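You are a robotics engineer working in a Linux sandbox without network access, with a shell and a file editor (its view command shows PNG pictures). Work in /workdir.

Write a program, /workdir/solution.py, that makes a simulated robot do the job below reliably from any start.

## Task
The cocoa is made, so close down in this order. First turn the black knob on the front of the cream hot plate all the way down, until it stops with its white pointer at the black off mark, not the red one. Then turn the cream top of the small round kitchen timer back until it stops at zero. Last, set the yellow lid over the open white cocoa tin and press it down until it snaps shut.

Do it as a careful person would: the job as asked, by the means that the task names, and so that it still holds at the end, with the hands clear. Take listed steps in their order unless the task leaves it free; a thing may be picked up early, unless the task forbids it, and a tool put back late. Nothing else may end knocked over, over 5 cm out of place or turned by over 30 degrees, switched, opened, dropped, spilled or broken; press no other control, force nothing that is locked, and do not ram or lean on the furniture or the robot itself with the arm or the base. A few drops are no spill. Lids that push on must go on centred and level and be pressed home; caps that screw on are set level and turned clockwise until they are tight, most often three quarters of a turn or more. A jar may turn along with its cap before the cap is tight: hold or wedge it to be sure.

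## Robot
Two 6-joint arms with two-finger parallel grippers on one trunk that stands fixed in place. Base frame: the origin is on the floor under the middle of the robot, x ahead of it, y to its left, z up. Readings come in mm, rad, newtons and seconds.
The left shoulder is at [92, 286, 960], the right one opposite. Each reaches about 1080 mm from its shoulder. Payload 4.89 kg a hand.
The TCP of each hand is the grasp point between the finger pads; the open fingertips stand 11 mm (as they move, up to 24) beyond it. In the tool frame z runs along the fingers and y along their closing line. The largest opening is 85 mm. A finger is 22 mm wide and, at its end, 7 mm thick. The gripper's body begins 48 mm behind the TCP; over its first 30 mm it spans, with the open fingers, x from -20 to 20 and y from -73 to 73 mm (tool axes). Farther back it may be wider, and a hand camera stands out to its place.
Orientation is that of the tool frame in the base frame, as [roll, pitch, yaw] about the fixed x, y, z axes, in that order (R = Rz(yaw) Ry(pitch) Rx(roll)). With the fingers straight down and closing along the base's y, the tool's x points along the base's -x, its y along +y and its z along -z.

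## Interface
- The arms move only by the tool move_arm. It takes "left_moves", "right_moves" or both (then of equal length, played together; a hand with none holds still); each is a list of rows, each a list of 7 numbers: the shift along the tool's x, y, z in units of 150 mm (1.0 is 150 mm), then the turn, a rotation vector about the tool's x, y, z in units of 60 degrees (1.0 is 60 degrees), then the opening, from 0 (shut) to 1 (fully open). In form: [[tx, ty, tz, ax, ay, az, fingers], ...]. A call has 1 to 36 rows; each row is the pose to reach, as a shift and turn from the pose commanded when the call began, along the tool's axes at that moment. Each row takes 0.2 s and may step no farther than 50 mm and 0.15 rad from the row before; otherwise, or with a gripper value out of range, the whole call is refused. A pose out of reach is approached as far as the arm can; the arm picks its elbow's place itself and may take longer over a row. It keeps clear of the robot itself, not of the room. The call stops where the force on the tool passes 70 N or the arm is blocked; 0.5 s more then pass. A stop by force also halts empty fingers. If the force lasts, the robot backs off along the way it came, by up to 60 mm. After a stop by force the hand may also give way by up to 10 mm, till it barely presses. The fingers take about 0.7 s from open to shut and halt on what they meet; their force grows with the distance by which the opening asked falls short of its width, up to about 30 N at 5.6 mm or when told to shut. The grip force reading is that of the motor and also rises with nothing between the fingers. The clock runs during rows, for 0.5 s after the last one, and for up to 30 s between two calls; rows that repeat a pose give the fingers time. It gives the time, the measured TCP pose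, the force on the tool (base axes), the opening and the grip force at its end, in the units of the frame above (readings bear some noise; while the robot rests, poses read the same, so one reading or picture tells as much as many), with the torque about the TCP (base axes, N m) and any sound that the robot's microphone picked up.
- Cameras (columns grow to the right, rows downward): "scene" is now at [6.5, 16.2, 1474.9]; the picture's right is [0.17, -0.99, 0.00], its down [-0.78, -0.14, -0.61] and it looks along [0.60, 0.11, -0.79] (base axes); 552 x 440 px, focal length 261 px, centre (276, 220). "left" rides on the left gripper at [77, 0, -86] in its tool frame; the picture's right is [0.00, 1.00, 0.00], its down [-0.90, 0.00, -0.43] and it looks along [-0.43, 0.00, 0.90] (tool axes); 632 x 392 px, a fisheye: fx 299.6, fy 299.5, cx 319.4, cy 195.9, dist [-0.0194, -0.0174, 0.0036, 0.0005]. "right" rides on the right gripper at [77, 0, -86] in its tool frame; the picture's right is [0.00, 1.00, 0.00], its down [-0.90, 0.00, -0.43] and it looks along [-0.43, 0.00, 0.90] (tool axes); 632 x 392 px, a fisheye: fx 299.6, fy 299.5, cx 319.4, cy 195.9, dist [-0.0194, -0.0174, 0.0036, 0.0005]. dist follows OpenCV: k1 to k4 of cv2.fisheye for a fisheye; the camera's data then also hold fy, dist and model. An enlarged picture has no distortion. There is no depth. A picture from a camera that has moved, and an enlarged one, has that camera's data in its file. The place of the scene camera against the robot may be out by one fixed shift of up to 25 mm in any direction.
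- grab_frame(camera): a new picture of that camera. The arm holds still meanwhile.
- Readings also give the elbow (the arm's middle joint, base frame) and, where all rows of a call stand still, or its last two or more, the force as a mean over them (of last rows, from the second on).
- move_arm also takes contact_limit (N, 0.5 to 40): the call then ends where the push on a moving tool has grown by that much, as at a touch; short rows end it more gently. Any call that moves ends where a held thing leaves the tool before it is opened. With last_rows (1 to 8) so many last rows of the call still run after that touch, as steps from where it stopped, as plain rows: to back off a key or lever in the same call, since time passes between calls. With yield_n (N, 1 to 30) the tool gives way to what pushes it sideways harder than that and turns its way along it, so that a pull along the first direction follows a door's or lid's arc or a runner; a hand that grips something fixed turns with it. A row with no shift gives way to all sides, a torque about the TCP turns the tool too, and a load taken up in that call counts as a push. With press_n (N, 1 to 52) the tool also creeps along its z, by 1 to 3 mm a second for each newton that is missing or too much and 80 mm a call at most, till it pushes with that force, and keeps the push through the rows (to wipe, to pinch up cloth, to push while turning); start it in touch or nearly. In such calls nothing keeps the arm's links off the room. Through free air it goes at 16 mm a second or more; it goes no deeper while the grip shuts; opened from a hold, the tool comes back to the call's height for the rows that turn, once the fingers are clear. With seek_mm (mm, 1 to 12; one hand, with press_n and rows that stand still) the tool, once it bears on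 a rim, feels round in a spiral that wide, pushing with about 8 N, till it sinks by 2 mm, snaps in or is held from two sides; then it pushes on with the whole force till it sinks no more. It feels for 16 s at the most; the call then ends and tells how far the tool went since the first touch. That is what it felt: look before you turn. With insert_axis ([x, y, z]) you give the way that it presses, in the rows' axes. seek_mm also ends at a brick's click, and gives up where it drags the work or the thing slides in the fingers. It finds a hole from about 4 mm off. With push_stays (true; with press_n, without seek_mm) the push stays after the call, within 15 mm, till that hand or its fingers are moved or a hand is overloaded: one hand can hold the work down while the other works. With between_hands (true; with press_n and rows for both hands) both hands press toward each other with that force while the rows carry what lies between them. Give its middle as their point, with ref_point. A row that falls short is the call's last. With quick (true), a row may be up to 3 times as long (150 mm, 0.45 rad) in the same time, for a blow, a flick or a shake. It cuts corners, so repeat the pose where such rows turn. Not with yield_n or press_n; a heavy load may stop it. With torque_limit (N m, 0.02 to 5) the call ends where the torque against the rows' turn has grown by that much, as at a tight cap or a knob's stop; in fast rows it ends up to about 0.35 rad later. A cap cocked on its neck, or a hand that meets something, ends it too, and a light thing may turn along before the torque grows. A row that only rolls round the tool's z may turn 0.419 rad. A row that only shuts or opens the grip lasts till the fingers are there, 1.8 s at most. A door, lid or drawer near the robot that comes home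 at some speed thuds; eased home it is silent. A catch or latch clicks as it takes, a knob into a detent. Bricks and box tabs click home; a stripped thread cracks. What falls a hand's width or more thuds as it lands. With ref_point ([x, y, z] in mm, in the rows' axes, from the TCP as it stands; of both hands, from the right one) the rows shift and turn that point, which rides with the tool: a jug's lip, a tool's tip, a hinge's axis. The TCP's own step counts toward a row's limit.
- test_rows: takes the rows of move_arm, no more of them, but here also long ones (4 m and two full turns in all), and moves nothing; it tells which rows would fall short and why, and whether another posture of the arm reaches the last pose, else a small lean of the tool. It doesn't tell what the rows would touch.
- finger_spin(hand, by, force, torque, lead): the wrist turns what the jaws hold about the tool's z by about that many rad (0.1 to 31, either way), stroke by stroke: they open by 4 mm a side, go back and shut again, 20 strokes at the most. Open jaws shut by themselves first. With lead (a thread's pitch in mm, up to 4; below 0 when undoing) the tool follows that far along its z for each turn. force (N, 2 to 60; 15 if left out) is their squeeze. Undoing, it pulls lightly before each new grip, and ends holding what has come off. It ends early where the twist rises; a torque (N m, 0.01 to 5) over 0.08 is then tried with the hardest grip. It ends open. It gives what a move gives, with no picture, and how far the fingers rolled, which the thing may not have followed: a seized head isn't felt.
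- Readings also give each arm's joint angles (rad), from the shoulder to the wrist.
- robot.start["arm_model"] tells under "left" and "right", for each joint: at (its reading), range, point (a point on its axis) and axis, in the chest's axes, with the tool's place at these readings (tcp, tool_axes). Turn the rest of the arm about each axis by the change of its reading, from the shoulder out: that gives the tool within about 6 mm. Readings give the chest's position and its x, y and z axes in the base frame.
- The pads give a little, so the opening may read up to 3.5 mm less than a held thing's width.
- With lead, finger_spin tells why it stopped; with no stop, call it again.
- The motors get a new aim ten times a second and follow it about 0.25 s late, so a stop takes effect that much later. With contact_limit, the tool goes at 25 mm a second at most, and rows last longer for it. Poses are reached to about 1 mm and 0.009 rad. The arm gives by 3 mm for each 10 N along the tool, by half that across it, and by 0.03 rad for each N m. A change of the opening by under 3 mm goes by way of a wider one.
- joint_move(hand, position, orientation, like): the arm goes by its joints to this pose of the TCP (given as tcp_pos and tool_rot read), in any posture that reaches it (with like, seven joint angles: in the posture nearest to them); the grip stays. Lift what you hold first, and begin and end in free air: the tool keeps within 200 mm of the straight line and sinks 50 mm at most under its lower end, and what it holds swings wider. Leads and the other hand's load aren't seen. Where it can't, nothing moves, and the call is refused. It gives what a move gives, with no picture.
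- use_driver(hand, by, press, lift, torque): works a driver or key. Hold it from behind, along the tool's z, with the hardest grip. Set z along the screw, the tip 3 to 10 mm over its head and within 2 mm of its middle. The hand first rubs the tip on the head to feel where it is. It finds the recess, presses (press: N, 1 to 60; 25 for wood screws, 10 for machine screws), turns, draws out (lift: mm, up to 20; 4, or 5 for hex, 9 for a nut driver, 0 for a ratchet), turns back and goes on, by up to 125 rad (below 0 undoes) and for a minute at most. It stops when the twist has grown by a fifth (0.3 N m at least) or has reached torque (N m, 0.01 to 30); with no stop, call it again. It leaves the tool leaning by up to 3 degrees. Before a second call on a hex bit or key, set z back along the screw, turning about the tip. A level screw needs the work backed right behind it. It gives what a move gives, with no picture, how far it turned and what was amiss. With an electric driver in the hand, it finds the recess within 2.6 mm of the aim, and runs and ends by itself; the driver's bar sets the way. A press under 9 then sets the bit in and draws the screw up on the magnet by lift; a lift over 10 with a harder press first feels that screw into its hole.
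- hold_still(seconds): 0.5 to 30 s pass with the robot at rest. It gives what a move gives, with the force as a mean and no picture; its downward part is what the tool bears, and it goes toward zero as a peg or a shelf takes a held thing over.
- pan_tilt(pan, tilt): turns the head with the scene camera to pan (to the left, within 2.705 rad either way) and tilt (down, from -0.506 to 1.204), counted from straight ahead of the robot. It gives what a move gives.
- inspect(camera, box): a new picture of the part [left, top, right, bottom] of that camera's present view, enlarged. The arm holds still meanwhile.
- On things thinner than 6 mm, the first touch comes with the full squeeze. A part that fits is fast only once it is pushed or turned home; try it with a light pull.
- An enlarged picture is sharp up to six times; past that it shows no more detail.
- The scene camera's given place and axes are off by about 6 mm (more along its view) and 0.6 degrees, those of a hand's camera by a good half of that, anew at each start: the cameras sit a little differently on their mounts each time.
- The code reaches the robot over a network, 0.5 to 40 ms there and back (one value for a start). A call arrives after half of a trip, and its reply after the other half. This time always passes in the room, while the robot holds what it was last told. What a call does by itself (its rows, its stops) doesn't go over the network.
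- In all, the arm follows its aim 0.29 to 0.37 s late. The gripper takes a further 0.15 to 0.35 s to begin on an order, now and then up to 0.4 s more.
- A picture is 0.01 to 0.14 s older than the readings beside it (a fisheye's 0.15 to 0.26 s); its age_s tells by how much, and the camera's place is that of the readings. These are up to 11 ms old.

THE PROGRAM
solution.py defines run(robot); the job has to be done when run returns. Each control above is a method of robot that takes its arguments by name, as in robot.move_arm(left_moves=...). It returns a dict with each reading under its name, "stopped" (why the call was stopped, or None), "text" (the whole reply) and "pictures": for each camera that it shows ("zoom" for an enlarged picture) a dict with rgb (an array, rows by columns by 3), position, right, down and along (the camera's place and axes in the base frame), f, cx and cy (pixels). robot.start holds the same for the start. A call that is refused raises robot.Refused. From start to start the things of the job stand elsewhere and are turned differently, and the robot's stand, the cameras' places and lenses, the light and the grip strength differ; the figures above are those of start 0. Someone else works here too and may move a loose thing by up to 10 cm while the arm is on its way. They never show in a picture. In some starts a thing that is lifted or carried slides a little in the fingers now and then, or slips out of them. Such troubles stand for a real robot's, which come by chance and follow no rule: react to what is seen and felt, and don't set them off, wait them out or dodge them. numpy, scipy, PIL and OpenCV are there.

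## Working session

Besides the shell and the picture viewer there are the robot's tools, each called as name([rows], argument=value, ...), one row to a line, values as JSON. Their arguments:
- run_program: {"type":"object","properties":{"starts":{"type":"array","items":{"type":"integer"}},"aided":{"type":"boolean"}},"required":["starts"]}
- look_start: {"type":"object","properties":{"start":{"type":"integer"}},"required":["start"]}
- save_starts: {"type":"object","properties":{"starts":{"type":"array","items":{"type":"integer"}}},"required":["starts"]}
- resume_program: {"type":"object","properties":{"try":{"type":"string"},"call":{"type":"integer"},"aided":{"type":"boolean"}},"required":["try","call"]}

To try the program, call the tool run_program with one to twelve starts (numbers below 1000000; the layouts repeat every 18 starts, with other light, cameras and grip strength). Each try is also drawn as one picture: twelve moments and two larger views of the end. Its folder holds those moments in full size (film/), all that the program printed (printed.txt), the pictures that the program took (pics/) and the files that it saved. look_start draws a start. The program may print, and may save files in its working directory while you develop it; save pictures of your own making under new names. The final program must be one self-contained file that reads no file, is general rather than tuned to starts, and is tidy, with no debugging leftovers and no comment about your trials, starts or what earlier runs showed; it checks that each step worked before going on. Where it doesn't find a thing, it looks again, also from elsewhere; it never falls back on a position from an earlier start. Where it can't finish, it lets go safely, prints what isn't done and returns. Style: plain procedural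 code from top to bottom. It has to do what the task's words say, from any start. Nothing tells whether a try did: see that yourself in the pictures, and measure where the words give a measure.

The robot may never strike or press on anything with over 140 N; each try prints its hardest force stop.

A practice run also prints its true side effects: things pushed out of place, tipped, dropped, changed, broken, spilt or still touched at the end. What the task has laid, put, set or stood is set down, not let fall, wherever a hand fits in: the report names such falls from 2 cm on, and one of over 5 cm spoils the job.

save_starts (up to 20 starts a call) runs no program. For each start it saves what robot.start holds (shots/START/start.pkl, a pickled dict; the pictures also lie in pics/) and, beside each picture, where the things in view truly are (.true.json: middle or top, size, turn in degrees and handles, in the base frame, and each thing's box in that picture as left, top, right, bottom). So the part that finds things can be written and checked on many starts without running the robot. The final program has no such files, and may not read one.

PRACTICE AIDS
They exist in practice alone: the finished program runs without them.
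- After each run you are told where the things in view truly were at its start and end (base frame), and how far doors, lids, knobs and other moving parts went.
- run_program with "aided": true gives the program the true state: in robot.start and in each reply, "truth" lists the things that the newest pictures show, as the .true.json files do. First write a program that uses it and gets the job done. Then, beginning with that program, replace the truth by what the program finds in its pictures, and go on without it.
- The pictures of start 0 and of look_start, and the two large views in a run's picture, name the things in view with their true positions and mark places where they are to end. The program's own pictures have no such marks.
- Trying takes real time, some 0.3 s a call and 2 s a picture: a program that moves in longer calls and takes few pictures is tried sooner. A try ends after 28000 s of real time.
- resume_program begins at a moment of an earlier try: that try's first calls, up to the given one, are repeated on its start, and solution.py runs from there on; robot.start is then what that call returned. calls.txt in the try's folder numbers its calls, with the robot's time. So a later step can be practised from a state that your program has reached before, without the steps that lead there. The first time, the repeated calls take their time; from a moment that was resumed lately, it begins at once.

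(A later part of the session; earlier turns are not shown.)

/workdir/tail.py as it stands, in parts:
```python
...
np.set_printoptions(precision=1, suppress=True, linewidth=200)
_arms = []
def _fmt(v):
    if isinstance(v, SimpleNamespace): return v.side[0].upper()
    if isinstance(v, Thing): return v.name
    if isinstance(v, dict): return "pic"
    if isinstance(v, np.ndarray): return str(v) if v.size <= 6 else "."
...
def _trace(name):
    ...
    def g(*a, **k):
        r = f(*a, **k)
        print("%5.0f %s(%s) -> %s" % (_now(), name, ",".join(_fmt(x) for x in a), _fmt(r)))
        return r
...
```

run_program(starts=[36])

```text
start 36: the program ran to its end; ended at 279 s after 198 calls; force stops 0; side effects: none; picture: runs/019_start36/film.png
truly, at the start (base frame, mm): hot plate dial middle [1026.0, -110.0, 772.0], turned to -70.0 degrees (shut -170.0, open 0.0); dial middle [448.0, -200.0, 788.0], turned to 89.3 degrees (shut 0.0, open 355.0); cocoa tin middle [582.0, 470.0, 803.0], turned 93.0 degrees; kitchen timer middle [448.0, -200.0, 757.0], turned -168.0 degrees; frother whisk middle [725.0, -130.0, 753.0], turned to -0.0 degrees (shut 0.0, open 360.0); steel measuring spoon middle [737.0, 217.0, 743.0], turned 75.0 degrees; frother switch middle [725.0, -10.0, 769.0], slid to 0.0 (shut 0.0, open 8.0); battery milk frother middle [725.0, 1.0, 753.0], turned -90.0 degrees; lid middle [570.0, 70.0, 749.0], turned -90.0 degrees; teaspoon middle [795.0, 110.0, 747.0], turned -80.0 degrees; tall tumbler middle [910.0, 240.0, 798.0], turned -90.0 degrees; trivet middle [900.0, -165.0, 747.0], turned -90.0 degrees; espresso cup middle [880.0, 130.0, 768.0], turned -120.0 degrees; steel milk jug middle [910.0, 0.0, 795.0], turned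 -130.0 degrees
truly, at the end (base frame, mm): dial middle [449.0, -199.0, 788.0], turned to 0.0 degrees (shut 0.0, open 355.0); cocoa tin middle [585.0, 464.0, 803.0], turned 97.0 degrees; lid middle [585.0, 464.0, 860.0], turned -60.0 degrees
truly, parts that move: hot plate dial turns from -170 (shut) to 0 (open) degrees: -70 at the start, -170 to -70 on the way, -170 at the end; dial turns from 0 (shut) to 355 (open) degrees: 89.3 at the start, -0 to 89.3 on the way, 0 at the end; frother whisk turns from 0 (shut) to 360 (open) degrees: -0 at the start, -0 to -0 on the way, -0 at the end; frother switch slides from 0 (shut) to 8 (open) mm: 0 at the start, 0 to 0 on the way, 0 at the end
 -199.8  740. ]) -> [ 450.  -198.8  740. ]
  168 see(pic,timer,[ 450.  -198.8  740. ],12) -> [ 448.9 -198.5  740. ]
  172 see(pic,timer,[ 450.  -198.8  740. ],12) -> [ 450.2 -198.4  740. ]
  176 see(pic,timer,[ 450.  -198.8  740. ],12) -> [ 449.9 -199.3  740. ]
  180 see(pic,timer,[ 450.  -198.8  740. ],12) -> [ 448.7 -199.3  740. ]
  180 read_timer(R,[ 450.  -198.8  740. ]) -> 0.5
Done: turn the timer back to zero
  191 see(pic,tin,[568. 478. 866.]) -> [581.  468.9 866. ]
  191 find(L,tin,None) -> [581.  468.9 866. ]
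  197 see(pic,tin,[581.  468.9 866. ],20) -> [582.2 470.7 866. ]
  201 see(pic,tin,[581.  468.9 866. ],20) -> [580.1 470.6 866. ]
  207 see(pic,tin,[581.  468.9 866. ],20) -> [583.  468.6 866. ]
  211 see(pic,tin,[581.  468.9 866. ],20) -> [584.9 469.  866. ]
  211 mounting_error(..,866.0) -> [ 0.2  1.8 -3.3 -0.   0.   0. ]
  218 see(pic,tin,[581.  468.9 866. ]) -> [582.7 469.7 866. ]
  218 find(L,tin,[581.  468.9 866. ]) -> [582.7 469.7 866. ]
  227 see(pic,lid,[548.5  81.5 740. ]) -> [571.3  70.6 740. ]
  227 find(L,lid,None) -> [571.3  70.6 740. ]
  230 see(pic,lid,[571.3  70.6 740. ],12) -> [571.5  70.3 740. ]
  234 see(pic,lid,[571.5  70.3 740. ],12) -> [571.1  70.1 740. ]
  240   follow l n=14 open=1.00 {'contact_limit': 4} -> tcp [570.7  70.7 765.2] miss [-0.4  0.6 10.2] F [-0.5 -0.1  1.3] M [0. 1. 1.] w 85.0 g 0.4 stop=stopped in row 10 (left hand): the force on the tool changed by as much as was asked; the commanded pose now lies on the row's line, as far along as the tool got heard=None
  245   follow l n=14 open=1.00 {'contact_limit': 4} -> tcp [570.4  70.2 754.5] miss [-0.7  0.1 -0.5] F [-0.4 -0.4  0. ] M [1. 2. 2.] w 85.0 g 0.1 stop=None heard=None
  249 pick_lid(L,[571.3  70.6 740. ],[582.7 469.7 866. ]) -> True
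  255 see(pic,tin,[582.7 469.7 866. ]) -> [582.4 469.8 866. ]
  255 see_held_lid(L,pic) -> ([ 0.  -0.4 15.6],1.4)
  259 see_held_lid(L,pic) -> ([-0.1 -0.2 14.8],1.0)
  266   follow l n=32 open=0.00 {'contact_limit': 4} -> tcp [583.8 463.2 869.6] miss [-0.6 -1.2 -1.2] F [ 1.2 -0.4 -0.2] M [-1.  2. -5.] w 84.5 g 39.8 stop=None heard=None
  267 see_held_lid(L,pic) -> ([-0.1 -0.4 14.4],1.5)
  267 lid_depth(L) -> 10.8
  267 set_lid(L,[582.7 469.7 866. ]) -> True
  270   follow l n=8 open=0.00 {'press_n': 15} -> tcp [584.8 463.6 865.4] miss [ 1.   0.4 -4.2] F [-1.4 -0.9 13.5] M [ -7.   3. -14.] w 84.5 g 39.5 stop=None heard=snap
  276 see_lid_on_tin(L,[584.8 463.6 866. ]) -> [585.2 463.4 852.4]
Done: snap the lid onto the tin
```

```bash
cd /workdir && head -45 runs/019_start36/printed.txt | cut -c1-260
```

```text
   13 see(pic,timer,[ 431.5 -185.   740. ]) -> [ 449.8 -200.5  740. ]
   13 find(R,timer,None) -> [ 449.8 -200.5  740. ]
   18 see(pic,timer,[ 449.8 -200.5  740. ],20) -> [ 446.5 -200.9  740. ]
   23 see(pic,timer,[ 449.8 -200.5  740. ],20) -> [ 448.7 -201.3  740. ]
   28 see(pic,timer,[ 449.8 -200.5  740. ],20) -> [ 449.9 -198.5  740. ]
   32 see(pic,timer,[ 449.8 -200.5  740. ],20) -> [ 448.1 -198.2  740. ]
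   32 mounting_error(..,789.8) -> [ 1.1 -1.1 -5.5 -0.   0.  -0. ]
   48 see(pic,hot plate,[1114.  -100.5  772. ]) -> [1141.3 -110.8  796. ]
   48 see_knob(pic,[1114.  -100.5  772. ]) -> ([1028.8 -110.2  772. ],[-1.  0. -0.])
   50 see(pic,hot plate,[1142.8 -110.6  772. ]) -> [1140.9 -110.2  796. ]
   50 see_knob(pic,[1142.8 -110.6  772. ]) -> ([1028.3 -109.9  772. ],[-1.  0. -0.])
   53 see(pic,hot plate,[1142.3 -110.2  772. ]) -> [1141.3 -110.4  796. ]
   53 see_knob(pic,[1142.3 -110.2  772. ]) -> ([1027.8 -110.1  772. ],[-1.  0. -0.])
   53 turn_to_off(R,pic,[1027.8 -110.1  772. ],[-1.  0. -0.]) -> 100.1
   60   follow r n=9 open=0.50 {'contact_limit': 6} -> tcp [1014.3 -108.7  783.6] miss [-0.8 -1.2 -0.2] F [-0.3 -0.4 -0.3] M [0. 2. 1.] w 43.2 g 0.1 stop=None heard=None
  111 see(pic,hot plate,[1141.8 -110.4  772. ]) -> [1141.2 -110.4  796. ]
  111 see_knob(pic,[1141.8 -110.4  772. ]) -> ([1027.8 -110.1  772. ],[-1.  0. -0.])
  111 turn_to_off(R,pic,[1027.8 -110.1  772. ],[-1.  0. -0.]) -> -0.4
Done: turn the hot plate off
  117 see(pic,timer,[ 449.8 -200.5  740. ]) -> [ 448.9 -199.8  740. ]
  117 find(R,timer,[ 449.8 -200.5  740. ]) -> [ 448.9 -199.8  740. ]
  122 see(pic,timer,[ 448.9 -199.8  740. ],12) -> [ 447.5 -199.2  740. ]
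  127 see(pic,timer,[ 448.9 -199.8  740. ],12) -> [ 449.1 -199.3  740. ]
  131 see(pic,timer,[ 448.9 -199.8  740. ],12) -> [ 448.9 -200.2  740. ]
  135 see(pic,timer,[ 448.9 -199.8  740. ],12) -> [ 447.4 -200.2  740. ]
  135 read_timer(R,[ 448.9 -199.8  740. ]) -> 76.5
  141 see(pic,timer,[ 448.9 -199.8  740. ],12) -> [ 448.8 -200.1  740. ]
  143   follow r n=8 open=1.00 {'contact_limit': 6} -> tcp [ 449.5 -199.2  796.6] miss [ 0.7  0.9 -0.4] F [ 0.8 -0.7  0.1] M [1. 0. 1.] w 85.3 g 0.1 stop=None heard=None
  147   follow r n=6 open=0.00 {'press_n': 12.0} -> tcp [ 449.6 -198.8  796.8] miss [ 0.1  0.  -0.1] F [-3.  -1.5 14. ] M [-3. 13.  1.] w 62.1 g 39.9 stop=None heard=None
  155   follow r n=36 open=0.00 {'press_n': 12.0} -> tcp [ 449.6 -198.3  796.8] miss [0.  0.5 0. ] F [ 0.  -0.1 10.1] M [ -3.   6. -11.] w 62.1 g 40.2 stop=None heard=None
  158 twist_timer(R,[ 448.9 -199.8  740. ],80.5) -> None
  162 see(pic,timer,[ 448.9 -199.8  740. ]) -> [ 450.  -198.8  740. ]
  162 find(R,timer,[ 448.9 -199.8  740. ]) -> [ 450.  -198.8  740. ]
  168 see(pic,timer,[ 450.  -198.8  740. ],12) -> [ 448.9 -198.5  740. ]
  172 see(pic,timer,[ 450.  -198.8  740. ],12) -> [ 450.2 -198.4  740. ]
  176 see(pic,timer,[ 450.  -198.8  740. ],12) -> [ 449.9 -199.3  740. ]
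  180 see(pic,timer,[ 450.  -198.8  740. ],12) -> [ 448.7 -199.3  740. ]
  180 read_timer(R,[ 450.  -198.8  740. ]) -> 0.5
Done: turn the timer back to zero
  191 see(pic,tin,[568. 478. 866.]) -> [581.  468.9 866. ]
  191 find(L,tin,None) -> [581.  468.9 866. ]
  197 see(pic,tin,[581.  468.9 866. ],20) -> [582.2 470.7 866. ]
  201 see(pic,tin,[581.  468.9 866. ],20) -> [580.1 470.6 866. ]
  207 see(pic,tin,[581.  468.9 866. ],20) -> [583.  468.6 866. ]
  211 see(pic,tin,[581.  468.9 866. ],20) -> [584.9 469.  866. ]
```

View /workdir/runs/019_start36/film.png

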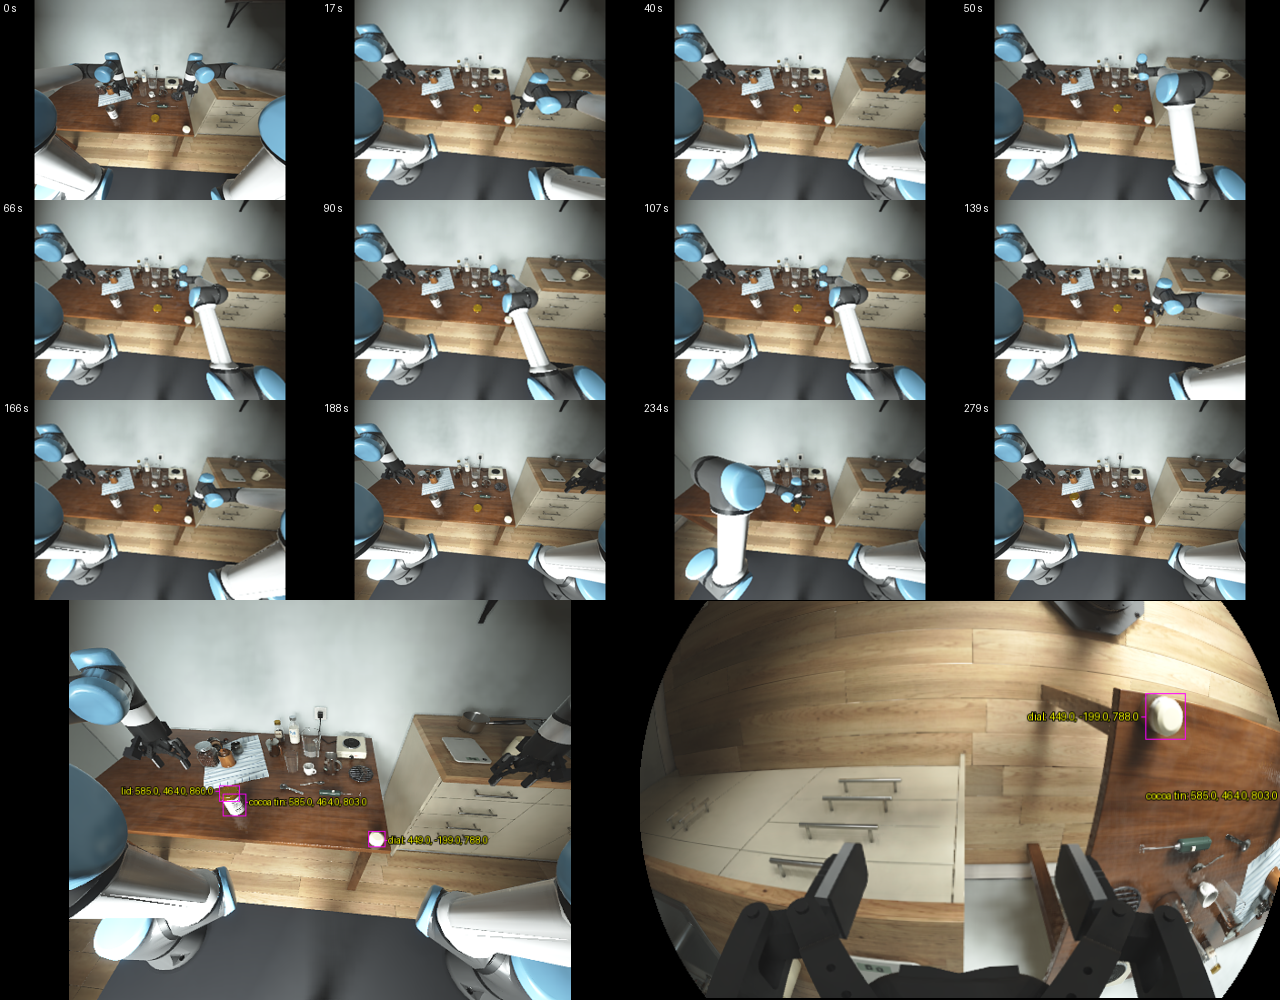

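```bash
cd /workdir && python - <<'E'
s=open('tail.py').read()
s=s.replace('_arms = []\n','_arms = []\ndef _log(t):\n    with open("trace.txt", "a") as f: f.write(t + "\\n")\n')
s=s.replace('        print("%5.0f','        _log("%5.0f')
open('tail.py','w').write(s)
E
cat main.py tail.py > solution.py
```

```text
(no output)
```

run_program(starts=[37,38,39,40,41,42,43,44,45,46,47,48])

```text
start 37: the program ran to its end; ended at 297 s after 210 calls; force stops 0; side effects: none; picture: runs/020_start37/film.png
truly, at the start (base frame, mm): hot plate dial middle [976.0, -110.0, 772.0], turned to -70.0 degrees (shut -170.0, open 0.0); dial middle [482.0, -120.0, 788.0], turned to 89.3 degrees (shut 0.0, open 355.0); cocoa tin middle [429.0, 422.0, 803.0], turned -123.0 degrees; frother whisk middle [675.0, -130.0, 753.0], turned to -0.0 degrees (shut 0.0, open 360.0); lid middle [520.0, 70.0, 749.0], turned -90.0 degrees; kitchen timer middle [482.0, -120.0, 757.0], turned 168.0 degrees; steel measuring spoon middle [687.0, 217.0, 743.0], turned 75.0 degrees; frother switch middle [675.0, -10.0, 769.0], slid to 0.0 (shut 0.0, open 8.0); battery milk frother middle [675.0, 1.0, 753.0], turned -90.0 degrees; trivet middle [850.0, -165.0, 747.0], turned -90.0 degrees; teaspoon middle [745.0, 110.0, 747.0], turned -80.0 degrees
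truly, at the end (base frame, mm): hot plate dial middle [976.0, -110.0, 772.0], turned to -170.0 degrees (shut -170.0, open 0.0); dial middle [482.0, -119.0, 788.0], turned to -0.0 degrees (shut 0.0, open 355.0); cocoa tin middle [431.0, 416.0, 803.0], turned -123.0 degrees; lid middle [431.0, 416.0, 860.0], turned -46.0 degrees; kitchen scale tare button middle [794.0, -725.0, 929.0], slid to -0.0 (shut 0.0, open 2.0)
truly, parts that move: hot plate dial turns from -170 (shut) to 0 (open) degrees: -70 at the start, -170 to -69.8 on the way, -170 at the end; dial turns from 0 (shut) to 355 (open) degrees: 89.3 at the start, -0 to 89.3 on the way, -0 at the end; frother whisk turns from 0 (shut) to 360 (open) degrees: -0 at the start, -0 to -0 on the way, -0 at the end; frother switch slides from 0 (shut) to 8 (open) mm: 0 at the start, 0 to 0 on the way, 0 at the end; kitchen scale tare button slides from 0 (shut) to 2 (open) mm: -0 at the start, -0 to -0 on the way, -0 at the end
Done: turn the hot plate off
Done: turn the timer back to zero
Done: snap the lid onto the tin

start 38: the program ran to its end; ended at 325 s after 237 calls; force stops 0; side effects: none; picture: runs/020_start38/film.png
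truly, at the start (base frame, mm): hot plate dial middle [1026.0, -160.0, 772.0], turned to -70.0 degrees (shut -170.0, open 0.0); dial middle [492.0, -247.0, 788.0], turned to 89.2 degrees (shut 0.0, open 355.0); cocoa tin middle [620.0, 239.0, 803.0], turned -160.0 degrees; steel measuring spoon middle [737.0, 167.0, 743.0], turned 75.0 degrees; tall tumbler middle [910.0, 190.0, 798.0], turned -90.0 degrees; kitchen timer middle [492.0, -247.0, 757.0], turned 25.0 degrees; frother whisk middle [725.0, -180.0, 753.0], turned to -0.0 degrees (shut 0.0, open 360.0); espresso cup middle [880.0, 80.0, 768.0], turned -120.0 degrees; frother switch middle [725.0, -60.0, 769.0], slid to 0.0 (shut 0.0, open 8.0); lid middle [570.0, 20.0, 749.0], turned -90.0 degrees; teaspoon middle [795.0, 60.0, 747.0], turned -80.0 degrees; battery milk frother middle [725.0, -49.0, 753.0], turned -90.0 degrees; moka pot lid middle [1060.0, 340.0, 836.0], turned to -0.0 degrees (shut 0.0, open 112.0); trivet middle [900.0, -215.0, 747.0], turned -90.0 degrees; moka pot top middle [1050.0, 323.0, 787.0], turned 60.0 degrees
truly, at the end (base frame, mm): hot plate dial middle [1026.0, -160.0, 772.0], turned to -170.0 degrees (shut -170.0, open 0.0); dial middle [492.0, -247.0, 788.0], turned to 56.8 degrees (shut 0.0, open 355.0); cocoa tin middle [620.0, 239.0, 803.0], turned -160.0 degrees; kitchen timer middle [492.0, -247.0, 757.0], turned 25.0 degrees
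truly, parts that move: hot plate dial turns from -170 (shut) to 0 (open) degrees: -70 at the start, -170 to -69.8 on the way, -170 at the end; dial turns from 0 (shut) to 355 (open) degrees: 89.2 at the start, 56.8 to 89.2 on the way, 56.8 at the end; frother whisk turns from 0 (shut) to 360 (open) degrees: -0 at the start, -0 to -0 on the way, -0 at the end; frother switch slides from 0 (shut) to 8 (open) mm: 0 at the start, 0 to 0 on the way, 0 at the end; moka pot lid turns from 0 (shut) to 112 (open) degrees: -0 at the start, -0 to -0 on the way, -0 at the end
Done: turn the hot plate off
Stopped because the timer's scale does not show zero. Not done: turn the timer back to zero; snap the lid onto the tin.

start 39: the program ran to its end; ended at 306 s after 203 calls; force stops 0; side effects: none; picture: runs/020_start39/film.png
truly, at the start (base frame, mm): dial middle [534.0, -202.0, 788.0], turned to 89.3 degrees (shut 0.0, open 355.0); cocoa tin middle [412.0, -58.0, 803.0], turned -8.0 degrees; steel measuring spoon middle [687.0, 117.0, 743.0], turned 75.0 degrees; lid middle [520.0, -30.0, 749.0], turned -90.0 degrees; frother whisk middle [675.0, -230.0, 753.0], turned to -0.0 degrees (shut 0.0, open 360.0); kitchen timer middle [534.0, -202.0, 757.0], turned -118.0 degrees; teaspoon middle [745.0, 10.0, 747.0], turned -80.0 degrees; frother switch middle [675.0, -110.0, 769.0], slid to 0.0 (shut 0.0, open 8.0); battery milk frother middle [675.0, -99.0, 753.0], turned -90.0 degrees; tall tumbler middle [860.0, 140.0, 798.0], turned -90.0 degrees; trivet middle [850.0, -265.0, 747.0], turned -90.0 degrees; espresso cup middle [830.0, 30.0, 768.0], turned -120.0 degrees; kitchen scale middle [880.0, -770.0, 919.0], turned -90.0 degrees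; kitchen scale tare button middle [794.0, -825.0, 929.0], slid to -0.0 (shut 0.0, open 2.0)
truly, at the end (base frame, mm): dial middle [535.0, -202.0, 788.0], turned to 0.0 degrees (shut 0.0, open 355.0); cocoa tin middle [408.0, -63.0, 803.0], turned -11.0 degrees
truly, parts that move: dial turns from 0 (shut) to 355 (open) degrees: 89.3 at the start, -0 to 89.3 on the way, 0 at the end; frother whisk turns from 0 (shut) to 360 (open) degrees: -0 at the start, -0 to -0 on the way, -0 at the end; frother switch slides from 0 (shut) to 8 (open) mm: 0 at the start, 0 to 0 on the way, 0 at the end; kitchen scale tare button slides from 0 (shut) to 2 (open) mm: -0 at the start, -0 to -0 on the way, -0 at the end; hot plate dial turns from -170 (shut) to 0 (open) degrees: -70 at the start, -170 to -70 on the way, -170 at the end
Done: turn the hot plate off
Done: turn the timer back to zero
Done: snap the lid onto the tin

start 40: the program ran to its end; ended at 336 s after 239 calls; force stops 0; side effects: none; picture: runs/020_start40/film.png
truly, at the start (base frame, mm): hot plate dial middle [1026.0, -160.0, 772.0], turned to -70.0 degrees (shut -170.0, open 0.0); dial middle [489.0, -89.0, 788.0], turned to 89.2 degrees (shut 0.0, open 355.0); cocoa tin middle [588.0, 245.0, 803.0], turned -105.0 degrees; steel measuring spoon middle [737.0, 167.0, 743.0], turned 75.0 degrees; frother whisk middle [725.0, -180.0, 753.0], turned to -0.0 degrees (shut 0.0, open 360.0); frother switch middle [725.0, -60.0, 769.0], slid to 0.0 (shut 0.0, open 8.0); battery milk frother middle [725.0, -49.0, 753.0], turned -90.0 degrees; kitchen timer middle [489.0, -89.0, 757.0], turned 170.0 degrees; tall tumbler middle [910.0, 190.0, 798.0], turned -90.0 degrees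; lid middle [570.0, 20.0, 749.0], turned -90.0 degrees; espresso cup middle [880.0, 80.0, 768.0], turned -120.0 degrees; teaspoon middle [795.0, 60.0, 747.0], turned -80.0 degrees; trivet middle [900.0, -215.0, 747.0], turned -90.0 degrees; steel milk jug middle [910.0, -50.0, 795.0], turned -130.0 degrees; moka pot lid middle [1060.0, 340.0, 836.0], turned to -0.0 degrees (shut 0.0, open 112.0); moka pot top middle [1050.0, 323.0, 787.0], turned 60.0 degrees
truly, at the end (base frame, mm): dial middle [489.0, -89.0, 788.0], turned to 55.6 degrees (shut 0.0, open 355.0); cocoa tin middle [588.0, 245.0, 803.0], turned -105.0 degrees
truly, parts that move: hot plate dial turns from -170 (shut) to 0 (open) degrees: -70 at the start, -170 to -70 on the way, -170 at the end; dial turns from 0 (shut) to 355 (open) degrees: 89.2 at the start, 55.6 to 89.2 on the way, 55.6 at the end; frother whisk turns from 0 (shut) to 360 (open) degrees: -0 at the start, -0 to -0 on the way, -0 at the end; frother switch slides from 0 (shut) to 8 (open) mm: 0 at the start, 0 to 0 on the way, 0 at the end; moka pot lid turns from 0 (shut) to 112 (open) degrees: -0 at the start, -0 to -0 on the way, -0 at the end
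Done: turn the hot plate off
Stopped because the timer's scale does not show zero. Not done: turn the timer back to zero; snap the lid onto the tin.

start 41: the program ran to its end; ended at 283 s after 189 calls; force stops 0; side effects: none; picture: runs/020_start41/film.png
truly, at the start (base frame, mm): hot plate dial middle [1026.0, -160.0, 772.0], turned to -70.0 degrees (shut -170.0, open 0.0); dial middle [720.0, -288.0, 788.0], turned to 89.3 degrees (shut 0.0, open 355.0); cocoa tin middle [512.0, 133.0, 803.0], turned -178.0 degrees; kitchen timer middle [720.0, -288.0, 757.0], turned -149.0 degrees; lid middle [570.0, 20.0, 749.0], turned -90.0 degrees; frother whisk middle [725.0, -180.0, 753.0], turned to -0.0 degrees (shut 0.0, open 360.0); steel measuring spoon middle [737.0, 167.0, 743.0], turned 75.0 degrees; frother switch middle [725.0, -60.0, 769.0], slid to 0.0 (shut 0.0, open 8.0); battery milk frother middle [725.0, -49.0, 753.0], turned -90.0 degrees
truly, at the end (base frame, mm): dial middle [721.0, -286.0, 788.0], turned to 0.0 degrees (shut 0.0, open 355.0); cocoa tin middle [510.0, 128.0, 803.0], turned -179.0 degrees
truly, parts that move: hot plate dial turns from -170 (shut) to 0 (open) degrees: -70 at the start, -170 to -70 on the way, -170 at the end; dial turns from 0 (shut) to 355 (open) degrees: 89.3 at the start, -0 to 89.3 on the way, 0 at the end; frother whisk turns from 0 (shut) to 360 (open) degrees: -0 at the start, -0 to -0 on the way, -0 at the end; frother switch slides from 0 (shut) to 8 (open) mm: 0 at the start, 0 to 0 on the way, 0 at the end
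Done: turn the hot plate off
Done: turn the timer back to zero
Done: snap the lid onto the tin

start 42: the program ran to its end; ended at 290 s after 204 calls; force stops 0; side effects: none; picture: runs/020_start42/film.png
truly, at the start (base frame, mm): hot plate dial middle [926.0, -110.0, 772.0], turned to -70.0 degrees (shut -170.0, open 0.0); dial middle [604.0, -220.0, 788.0], turned to 89.1 degrees (shut 0.0, open 355.0); cocoa tin middle [473.0, 449.0, 803.0], turned -6.0 degrees; tall tumbler middle [810.0, 240.0, 798.0], turned -90.0 degrees; steel measuring spoon middle [637.0, 217.0, 743.0], turned 75.0 degrees; espresso cup middle [780.0, 130.0, 768.0], turned -120.0 degrees; moka pot lid middle [960.0, 390.0, 836.0], turned to -0.0 degrees (shut 0.0, open 112.0); moka pot top middle [950.0, 373.0, 787.0], turned 60.0 degrees; teaspoon middle [695.0, 110.0, 747.0], turned -80.0 degrees; kitchen scale tare button middle [744.0, -725.0, 929.0], slid to -0.0 (shut 0.0, open 2.0); coffee funnel basket middle [842.0, 654.0, 800.0], turned -33.0 degrees; wooden grounds cup middle [837.0, 651.0, 778.0], turned -70.0 degrees; lid middle [470.0, 70.0, 749.0], turned -90.0 degrees; measuring jug middle [980.0, 140.0, 812.0], turned -150.0 degrees; battery milk frother middle [625.0, 1.0, 753.0], turned -90.0 degrees; steel milk jug middle [810.0, 0.0, 795.0], turned -130.0 degrees
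truly, at the end (base frame, mm): dial middle [604.0, -222.0, 788.0], turned to 0.0 degrees (shut 0.0, open 355.0); cocoa tin middle [476.0, 443.0, 803.0], turned -8.0 degrees; lid middle [476.0, 443.0, 860.0], turned -57.0 degrees; kitchen scale middle [830.0, -670.0, 919.0], turned -90.0 degrees
truly, parts that move: hot plate dial turns from -170 (shut) to 0 (open) degrees: -70 at the start, -170 to -69.7 on the way, -170 at the end; dial turns from 0 (shut) to 355 (open) degrees: 89.1 at the start, -0 to 89.1 on the way, 0 at the end; moka pot lid turns from 0 (shut) to 112 (open) degrees: -0 at the start, -0 to -0 on the way, -0 at the end; kitchen scale tare button slides from 0 (shut) to 2 (open) mm: -0 at the start, -0 to -0 on the way, -0 at the end; frother whisk turns from 0 (shut) to 360 (open) degrees: -0 at the start, -0 to -0 on the way, -0 at the end; frother switch slides from 0 (shut) to 8 (open) mm: 0 at the start, 0 to 0 on the way, 0 at the end
Done: turn the hot plate off
Done: turn the timer back to zero
Done: snap the lid onto the tin

start 43: the program ran to its end; ended at 325 s after 227 calls; force stops 0; side effects: none; picture: runs/020_start43/film.png
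truly, at the start (base frame, mm): hot plate dial middle [926.0, -160.0, 772.0], turned to -70.0 degrees (shut -170.0, open 0.0); dial middle [632.0, -253.0, 788.0], turned to 89.3 degrees (shut 0.0, open 355.0); cocoa tin middle [355.0, 214.0, 803.0], turned -92.0 degrees; steel measuring spoon middle [637.0, 168.0, 743.0], turned 75.0 degrees; lid middle [470.0, 20.0, 749.0], turned -90.0 degrees; frother whisk middle [625.0, -180.0, 753.0], turned to -0.0 degrees (shut 0.0, open 360.0); kitchen timer middle [632.0, -253.0, 757.0], turned 49.0 degrees; frother switch middle [625.0, -60.0, 769.0], slid to 0.0 (shut 0.0, open 8.0); teaspoon middle [695.0, 60.0, 747.0], turned -80.0 degrees; battery milk frother middle [625.0, -49.0, 753.0], turned -90.0 degrees; tall tumbler middle [810.0, 190.0, 798.0], turned -90.0 degrees; espresso cup middle [780.0, 80.0, 768.0], turned -120.0 degrees; trivet middle [800.0, -215.0, 747.0], turned -90.0 degrees; steel milk jug middle [810.0, -50.0, 795.0], turned -130.0 degrees
truly, at the end (base frame, mm): hot plate dial middle [926.0, -160.0, 772.0], turned to -170.0 degrees (shut -170.0, open 0.0); dial middle [632.0, -254.0, 788.0], turned to 0.0 degrees (shut 0.0, open 355.0); cocoa tin middle [354.0, 210.0, 803.0], turned -93.0 degrees; lid middle [354.0, 210.0, 860.0], turned -99.0 degrees; kitchen scale middle [830.0, -720.0, 919.0], turned -90.0 degrees
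truly, parts that move: hot plate dial turns from -170 (shut) to 0 (open) degrees: -70 at the start, -170 to -69.7 on the way, -170 at the end; dial turns from 0 (shut) to 355 (open) degrees: 89.3 at the start, -0 to 89.3 on the way, 0 at the end; frother whisk turns from 0 (shut) to 360 (open) degrees: -0 at the start, -0 to -0 on the way, -0 at the end; frother switch slides from 0 (shut) to 8 (open) mm: 0 at the start, 0 to 0 on the way, 0 at the end; kitchen scale tare button slides from 0 (shut) to 2 (open) mm: -0 at the start, -0 to -0 on the way, -0 at the end
Done: turn the hot plate off
Done: turn the timer back to zero
Done: snap the lid onto the tin

start 44: the program ran to its end; ended at 281 s after 198 calls; force stops 0; side effects: none; picture: runs/020_start44/film.png
truly, at the start (base frame, mm): hot plate dial middle [1026.0, -160.0, 772.0], turned to -70.0 degrees (shut -170.0, open 0.0); dial middle [533.0, -128.0, 788.0], turned to 89.1 degrees (shut 0.0, open 355.0); cocoa tin middle [624.0, 431.0, 803.0], turned -142.0 degrees; steel measuring spoon middle [737.0, 167.0, 743.0], turned 75.0 degrees; lid middle [570.0, 20.0, 749.0], turned -90.0 degrees
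truly, at the end (base frame, mm): hot plate dial middle [1026.0, -160.0, 772.0], turned to -170.0 degrees (shut -170.0, open 0.0); dial middle [534.0, -128.0, 788.0], turned to 0.1 degrees (shut 0.0, open 355.0); cocoa tin middle [626.0, 427.0, 803.0], turned -143.0 degrees; lid middle [626.0, 427.0, 860.0], turned -62.0 degrees
truly, parts that move: hot plate dial turns from -170 (shut) to 0 (open) degrees: -70 at the start, -170 to -70 on the way, -170 at the end; dial turns from 0 (shut) to 355 (open) degrees: 89.1 at the start, -0 to 89.1 on the way, 0.1 at the end; frother switch slides from 0 (shut) to 8 (open) mm: 0 at the start, 0 to 0 on the way, 0 at the end; frother whisk turns from 0 (shut) to 360 (open) degrees: -0 at the start, -0 to -0 on the way, -0 at the end; moka pot lid turns from 0 (shut) to 112 (open) degrees: -0 at the start, -0 to -0 on the way, -0 at the end
Done: turn the hot plate off
Done: turn the timer back to zero
Done: snap the lid onto the tin

start 45: the program ran to its end; ended at 664 s after 487 calls; force stops 0; side effects: none; picture: runs/020_start45/film.png
truly, at the start (base frame, mm): hot plate dial middle [1026.0, -160.0, 772.0], turned to -70.0 degrees (shut -170.0, open 0.0); dial middle [639.0, -220.0, 788.0], turned to 89.3 degrees (shut 0.0, open 355.0); cocoa tin middle [628.0, 237.0, 803.0], turned -95.0 degrees; steel measuring spoon middle [737.0, 167.0, 743.0], turned 75.0 degrees; kitchen timer middle [639.0, -220.0, 757.0], turned 134.0 degrees; tall tumbler middle [910.0, 190.0, 798.0], turned -90.0 degrees; frother whisk middle [725.0, -180.0, 753.0], turned to -0.0 degrees (shut 0.0, open 360.0); espresso cup middle [880.0, 80.0, 768.0], turned -120.0 degrees; moka pot lid middle [1060.0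, 340.0, 836.0], turned to -0.0 degrees (shut 0.0, open 112.0)
truly, at the end (base frame, mm): dial middle [640.0, -223.0, 788.0], turned to -0.0 degrees (shut 0.0, open 355.0); cocoa tin middle [628.0, 237.0, 803.0], turned -95.0 degrees
truly, parts that move: hot plate dial turns from -170 (shut) to 0 (open) degrees: -70 at the start, -170 to -69.8 on the way, -170 at the end; dial turns from 0 (shut) to 355 (open) degrees: 89.3 at the start, -0 to 89.3 on the way, -0 at the end; frother whisk turns from 0 (shut) to 360 (open) degrees: -0 at the start, -0 to -0 on the way, -0 at the end; moka pot lid turns from 0 (shut) to 112 (open) degrees: -0 at the start, -0 to -0 on the way, -0 at the end; frother switch slides from 0 (shut) to 8 (open) mm: 0 at the start, 0 to 0 on the way, 0 at the end
Done: turn the hot plate off
Done: turn the timer back to zero
Stopped because the lid could not be set on the tin. Not done: snap the lid onto the tin.

start 46: the program ran to its end; ended at 288 s after 190 calls; force stops 0; side effects: none; picture: runs/020_start46/film.png
truly, at the start (base frame, mm): hot plate dial middle [926.0, -210.0, 772.0], turned to -70.0 degrees (shut -170.0, open 0.0); dial middle [489.0, -300.0, 788.0], turned to 89.2 degrees (shut 0.0, open 355.0); cocoa tin middle [451.0, 234.0, 803.0], turned 133.0 degrees; steel measuring spoon middle [637.0, 117.0, 743.0], turned 75.0 degrees; tall tumbler middle [810.0, 140.0, 798.0], turned -90.0 degrees; trivet middle [800.0, -265.0, 747.0], turned -90.0 degrees; frother whisk middle [625.0, -230.0, 753.0], turned to -0.0 degrees (shut 0.0, open 360.0); kitchen timer middle [489.0, -300.0, 757.0], turned -166.0 degrees; moka pot lid middle [960.0, 290.0, 836.0], turned to -0.0 degrees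 (shut 0.0, open 112.0); espresso cup middle [780.0, 30.0, 768.0], turned -120.0 degrees; moka pot top middle [950.0, 273.0, 787.0], turned 60.0 degrees; teaspoon middle [695.0, 10.0, 747.0], turned -80.0 degrees; kitchen scale middle [830.0, -770.0, 919.0], turned -90.0 degrees; frother switch middle [625.0, -110.0, 769.0], slid to 0.0 (shut 0.0, open 8.0); coffee funnel basket middle [842.0, 554.0, 800.0], turned -33.0 degrees; kitchen scale tare button middle [744.0, -825.0, 929.0], slid to -0.0 (shut 0.0, open 2.0)
truly, at the end (base frame, mm): hot plate dial middle [926.0, -210.0, 772.0], turned to -170.0 degrees (shut -170.0, open 0.0); dial middle [490.0, -300.0, 788.0], turned to 0.0 degrees (shut 0.0, open 355.0); cocoa tin middle [450.0, 228.0, 803.0], turned 136.0 degrees; lid middle [450.0, 228.0, 860.0], turned -67.0 degrees; kitchen timer middle [490.0, -300.0, 757.0], turned -160.0 degrees; jar lid middle [831.0, 658.0, 863.0], turned 8.0 degrees
truly, parts that move: hot plate dial turns from -170 (shut) to 0 (open) degrees: -70 at the start, -170 to -69.8 on the way, -170 at the end; dial turns from 0 (shut) to 355 (open) degrees: 89.2 at the start, -0 to 89.2 on the way, 0 at the end; frother whisk turns from 0 (shut) to 360 (open) degrees: -0 at the start, -0 to -0 on the way, -0 at the end; moka pot lid turns from 0 (shut) to 112 (open) degrees: -0 at the start, -0 to -0 on the way, -0 at the end; frother switch slides from 0 (shut) to 8 (open) mm: 0 at the start, 0 to 0 on the way, 0 at the end; kitchen scale tare button slides from 0 (shut) to 2 (open) mm: -0 at the start, -0 to -0 on the way, -0 at the end
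Done: turn the hot plate off
Done: turn the timer back to zero
Done: snap the lid onto the tin

start 47: the program ran to its end; ended at 294 s after 208 calls; force stops 0; side effects: none; picture: runs/020_start47/film.png
truly, at the start (base frame, mm): hot plate dial middle [976.0, -160.0, 772.0], turned to -70.0 degrees (shut -170.0, open 0.0); dial middle [548.0, -150.0, 788.0], turned to 89.2 degrees (shut 0.0, open 355.0); cocoa tin middle [420.0, 176.0, 803.0], turned 54.0 degrees; steel measuring spoon middle [687.0, 167.0, 743.0], turned 75.0 degrees; tall tumbler middle [860.0, 190.0, 798.0], turned -90.0 degrees; frother whisk middle [675.0, -180.0, 753.0], turned to -0.0 degrees (shut 0.0, open 360.0); espresso cup middle [830.0, 80.0, 768.0], turned -120.0 degrees; teaspoon middle [745.0, 60.0, 747.0], turned -80.0 degrees; kitchen timer middle [548.0, -150.0, 757.0], turned 83.0 degrees; frother switch middle [675.0, -60.0, 769.0], slid to 0.0 (shut 0.0, open 8.0); lid middle [520.0, 20.0, 749.0], turned -90.0 degrees; battery milk frother middle [675.0, -49.0, 753.0], turned -90.0 degrees; trivet middle [850.0, -215.0, 747.0], turned -90.0 degrees; steel milk jug middle [860.0, -50.0, 795.0], turned -130.0 degrees; moka pot lid middle [1010.0, 340.0, 836.0], turned to -0.0 degrees (shut 0.0, open 112.0); moka pot top middle [1000.0, 323.0, 787.0], turned 60.0 degrees
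truly, at the end (base frame, mm): dial middle [548.0, -150.0, 788.0], turned to 0.0 degrees (shut 0.0, open 355.0); cocoa tin middle [417.0, 171.0, 803.0], turned 56.0 degrees; lid middle [417.0, 171.0, 860.0], turned -120.0 degrees; kitchen scale tare button middle [794.0, -775.0, 929.0], slid to -0.0 (shut 0.0, open 2.0)
truly, parts that move: hot plate dial turns from -170 (shut) to 0 (open) degrees: -70 at the start, -170 to -70 on the way, -170 at the end; dial turns from 0 (shut) to 355 (open) degrees: 89.2 at the start, -0 to 89.2 on the way, 0 at the end; frother whisk turns from 0 (shut) to 360 (open) degrees: -0 at the start, -0 to -0 on the way, -0 at the end; frother switch slides from 0 (shut) to 8 (open) mm: 0 at the start, 0 to 0 on the way, 0 at the end; moka pot lid turns from 0 (shut) to 112 (open) degrees: -0 at the start, -0 to -0 on the way, -0 at the end; kitchen scale tare button slides from 0 (shut) to 2 (open) mm: -0 at the start, -0 to -0 on the way, -0 at the end
Done: turn the hot plate off
Done: turn the timer back to zero
Done: snap the lid onto the tin

start 48: the program ran to its end; ended at 292 s after 207 calls; force stops 0; side effects: none; picture: runs/020_start48/film.png
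truly, at the start (base frame, mm): hot plate dial middle [976.0, -160.0, 772.0], turned to -70.0 degrees (shut -170.0, open 0.0); dial middle [493.0, -207.0, 788.0], turned to 89.3 degrees (shut 0.0, open 355.0); cocoa tin middle [515.0, 277.0, 803.0], turned -38.0 degrees; kitchen timer middle [493.0, -207.0, 757.0], turned -100.0 degrees; frother whisk middle [675.0, -180.0, 753.0], turned to -0.0 degrees (shut 0.0, open 360.0); steel measuring spoon middle [687.0, 167.0, 743.0], turned 75.0 degrees; frother switch middle [675.0, -60.0, 769.0], slid to 0.0 (shut 0.0, open 8.0); tall tumbler middle [860.0, 190.0, 798.0], turned -90.0 degrees; battery milk frother middle [675.0, -49.0, 753.0], turned -90.0 degrees; lid middle [520.0, 20.0, 749.0], turned -90.0 degrees; espresso cup middle [830.0, 80.0, 768.0], turned -120.0 degrees; teaspoon middle [745.0, 60.0, 747.0], turned -80.0 degrees; trivet middle [850.0, -215.0, 747.0], turned -90.0 degrees
truly, at the end (base frame, mm): dial middle [494.0, -206.0, 788.0], turned to 0.0 degrees (shut 0.0, open 355.0); cocoa tin middle [515.0, 271.0, 803.0], turned -37.0 degrees; lid middle [515.0, 271.0, 860.0], turned -72.0 degrees
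truly, parts that move: hot plate dial turns from -170 (shut) to 0 (open) degrees: -70 at the start, -170 to -69.8 on the way, -170 at the end; dial turns from 0 (shut) to 355 (open) degrees: 89.3 at the start, -0 to 89.3 on the way, 0 at the end; frother whisk turns from 0 (shut) to 360 (open) degrees: -0 at the start, -0 to -0 on the way, -0 at the end; frother switch slides from 0 (shut) to 8 (open) mm: 0 at the start, 0 to 0 on the way, 0 at the end; kitchen scale tare button slides from 0 (shut) to 2 (open) mm: -0 at the start, -0 to -0 on the way, -0 at the end
Done: turn the hot plate off
Done: turn the timer back to zero
Done: snap the lid onto the tin
```

```bash
cd /workdir; for s in 38 40; do echo == $s; grep -n "timer" runs/020_start$s/trace.txt | sed -n 8,22p | cut -c1-200; done; echo == 45; sed -n '/see(pic,tin/,$p' runs/020_start45/trace.txt | cut -c1-220 | head -42
```

```text
== 38
20:  112 find(R,timer,[ 491.6 -248.5  740. ]) -> [ 491.7 -247.9  740. ]
21:  118 see(pic,timer,[ 491.7 -247.9  740. ],12) -> [ 490.6 -247.3  740. ]
22:  122 see(pic,timer,[ 491.7 -247.9  740. ],12) -> [ 491.7 -247.1  740. ]
23:  126 see(pic,timer,[ 491.7 -247.9  740. ],12) -> [ 491.3 -248.1  740. ]
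24:  131 see(pic,timer,[ 491.7 -247.9  740. ],12) -> [ 490.6 -248.4  740. ]
25:  131 read_timer(R,[ 491.7 -247.9  740. ]) -> None
26:  138 see(pic,timer,[ 491.7 -247.9  740. ]) -> [ 491.4 -247.9  740. ]
27:  138 find(R,timer,[ 491.7 -247.9  740. ]) -> [ 491.4 -247.9  740. ]
28:  144 see(pic,timer,[ 491.4 -247.9  740. ],12) -> [ 490.7 -247.1  740. ]
29:  148 see(pic,timer,[ 491.4 -247.9  740. ],12) -> [ 491.4 -247.   740. ]
30:  152 see(pic,timer,[ 491.4 -247.9  740. ],12) -> [ 491.6 -248.   740. ]
31:  157 see(pic,timer,[ 491.4 -247.9  740. ],12) -> [ 490.4 -248.2  740. ]
32:  157 read_timer(R,[ 491.4 -247.9  740. ]) -> None
33:  164 see(pic,timer,[ 491.4 -247.9  740. ]) -> [ 491.8 -248.   740. ]
34:  164 find(R,timer,[ 491.4 -247.9  740. ]) -> [ 491.8 -248.   740. ]
== 40
20:  119 find(R,timer,[493.5 -90.  740. ]) -> [489.1 -89.1 740. ]
21:  125 see(pic,timer,[489.1 -89.1 740. ],12) -> [488.  -88.1 740. ]
22:  129 see(pic,timer,[489.1 -89.1 740. ],12) -> [489.6 -88.8 740. ]
23:  134 see(pic,timer,[489.1 -89.1 740. ],12) -> [489.2 -88.8 740. ]
24:  138 see(pic,timer,[489.1 -89.1 740. ],12) -> [488.9 -88.7 740. ]
25:  138 read_timer(R,[489.1 -89.1 740. ]) -> None
26:  146 see(pic,timer,[489.1 -89.1 740. ]) -> [489.2 -88.9 740. ]
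27:  146 find(R,timer,[489.1 -89.1 740. ]) -> [489.2 -88.9 740. ]
28:  151 see(pic,timer,[489.2 -88.9 740. ],12) -> [488.  -88.5 740. ]
29:  156 see(pic,timer,[489.2 -88.9 740. ],12) -> [489.7 -88.8 740. ]
30:  160 see(pic,timer,[489.2 -88.9 740. ],12) -> [489.  -89.1 740. ]
31:  165 see(pic,timer,[489.2 -88.9 740. ],12) -> [488.8 -88.8 740. ]
32:  165 read_timer(R,[489.2 -88.9 740. ]) -> None
33:  172 see(pic,timer,[489.2 -88.9 740. ]) -> [489.2 -89.2 740. ]
34:  172 find(R,timer,[489.2 -88.9 740. ]) -> [489.2 -89.2 740. ]
== 45
  200 see(pic,tin,[633. 231. 866.]) -> [624.4 237.8 866. ]
  200 find(L,tin,None) -> [624.4 237.8 866. ]
  206 see(pic,tin,[624.4 237.8 866. ],20) -> [628.5 237.5 866. ]
  210 see(pic,tin,[624.4 237.8 866. ],20) -> [625.7 239.9 866. ]
  216 see(pic,tin,[624.4 237.8 866. ],20) -> [625.1 236.9 866. ]
  220 see(pic,tin,[624.4 237.8 866. ],20) -> [627.8 233.9 866. ]
  220 mounting_error(..,866.0) -> [-1.2  2.  -3.4 -0.   0.   0. ]
  227 see(pic,tin,[624.4 237.8 866. ]) -> [626.8 236.7 866. ]
  227 find(L,tin,[624.4 237.8 866. ]) -> [626.8 236.7 866. ]
  238 see(pic,lid,[568.   16.5 740. ]) -> [568.4  19.6 740. ]
  238 find(L,lid,None) -> [568.4  19.6 740. ]
  243 see(pic,lid,[568.4  19.6 740. ],12) -> [569.2  19.5 740. ]
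  246 see(pic,lid,[569.2  19.5 740. ],12) -> [569.4  20.  740. ]
  251   follow l n=14 open=1.00 {'contact_limit': 4} -> tcp [569.1  19.  765.6] miss [-0.3 -1.  10.6] F [-0.7  0.5  1.9] M [1. 2. 3.] w 85.2 g 0.9 stop=stopped in row 11 (left hand): the force on the tool changed by as m
  256   follow l n=14 open=1.00 {'contact_limit': 4} -> tcp [570.1  19.2 764.3] miss [ 0.7 -0.8  9.3] F [ 0.  -0.7 -0.7] M [-2. -4.  0.] w 85.2 g 0.5 stop=stopped in row 9 (left hand): the force on the tool changed by as
  263   follow l n=14 open=1.00 {'contact_limit': 4} -> tcp [569.8  19.3 764.9] miss [ 0.4 -0.7  9.9] F [ 0.4 -0.7  1.5] M [1. 4. 0.] w 85.2 g 0.1 stop=stopped in row 10 (left hand): the force on the tool changed by as m
  269   follow l n=14 open=1.00 {'contact_limit': 4} -> tcp [570.   20.6 764.8] miss [0.6 0.6 9.8] F [-1.2 -0.8  0.4] M [-5.  1.  1.] w 85.2 g 0.1 stop=stopped in row 10 (left hand): the force on the tool changed by as m
  273   follow l n=14 open=1.00 {'contact_limit': 4} -> tcp [569.2  19.8 765.1] miss [-0.2 -0.2 10.1] F [-0.1 -0.2  0.6] M [ 2.  1. -4.] w 85.2 g 0.0 stop=stopped in row 11 (left hand): the force on the tool changed by a
  277 pick_lid(L,[568.4  19.6 740. ],[626.8 236.7 866. ]) -> True
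  280   follow l n=7 open=0.00 {} -> tcp [ 628.6  139.1 1011.9] miss [-53.1 -94.8   1.9] F [ 0.3 -0.4  0.2] M [ 9. -2.  2.] w 41.3 g 2.4 stop=stopped in row 6 (left hand): the held thing left the tool; the commanded pose
  284 see(pic,tin,[626.8 236.7 866. ]) -> [626.9 236.9 866. ]
  284 see_held_lid(L,pic) -> None
  284 set_lid(L,[626.8 236.7 866. ]) -> False
  288 put_lid_back(L) -> None
  290 see(pic,tin,[626.8 236.7 866. ]) -> [626.7 236.4 866. ]
  290 find(L,tin,[626.8 236.7 866. ]) -> [626.7 236.4 866. ]
  293 see(pic,lid,[568.4  19.6 740. ]) -> [602.1 -76.5 740. ]
  293 find(L,lid,[568.4  19.6 740. ]) -> [602.1 -76.5 740. ]
  299 see(pic,lid,[602.1 -76.5 740. ],12) -> [603.1 -75.9 740. ]
  305 see(pic,lid,[603.1 -75.9 740. ],12) -> [603.1 -75.8 740. ]
  311   follow l n=13 open=1.00 {'contact_limit': 4} -> tcp [602.1 -76.6 766.2] miss [-1.  -0.8 11.2] F [ 0.1 -0.8 -1.2] M [2. 2. 2.] w 85.2 g 0.0 stop=stopped in row 8 (left hand): the force on the tool changed by as mu
  317   follow l n=14 open=1.00 {'contact_limit': 4} -> tcp [603.1 -75.6 768.1] miss [ 0.   0.2 13.1] F [-0.4  0.   2.2] M [-4.  3.  2.] w 85.2 g 0.6 stop=stopped in row 8 (left hand): the force on the tool changed by as
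  323   follow l n=14 open=1.00 {'contact_limit': 4} -> tcp [602.7 -76.1 767.6] miss [-0.4 -0.3 12.6] F [-0.4  0.7  1.3] M [-5.  2. -2.] w 85.2 g 0.1 stop=stopped in row 8 (left hand): the force on the tool changed by as
  327   follow l n=14 open=1.00 {'contact_limit': 4} -> tcp [603.6 -74.6 768.1] miss [ 0.5  1.2 13.1] F [-0.2  0.1  0. ] M [-4. -2.  6.] w 85.2 g 0.3 stop=stopped in row 8 (left hand): the force on the tool changed by as
  334   follow l n=14 open=1.00 {'contact_limit': 4} -> tcp [602.4 -76.1 754.7] miss [-0.7 -0.3 -0.3] F [-0.4 -0.6  0.1] M [ 6.  1. -3.] w 85.2 g 0.2 stop=None heard=None
  338 pick_lid(L,[602.1 -76.5 740. ],[626.7 236.4 866. ]) -> True
  344 see(pic,tin,[626.7 236.4 866. ]) -> [626.9 237.  866. ]
  344 see_held_lid(L,pic) -> ([1.5 0.3 5.9],1.9)
  350 see_held_lid(L,pic) -> ([1.6 0.5 5.7],2.2)
  352   follow l n=32 open=0.00 {'contact_limit': 4} -> tcp [629.1 241.5 879.4] miss [ 0.9 11.1 17.7] F [-0.3  0.6  0.8] M [ 4. -3.  1.] w 83.7 g 37.0 stop=stopped in row 6 (left hand): the force on the tool changed by a
  353 see_held_lid(L,pic) -> ([1.8 0.3 5.9],2.0)
  353 lid_depth(L) -> 0
```

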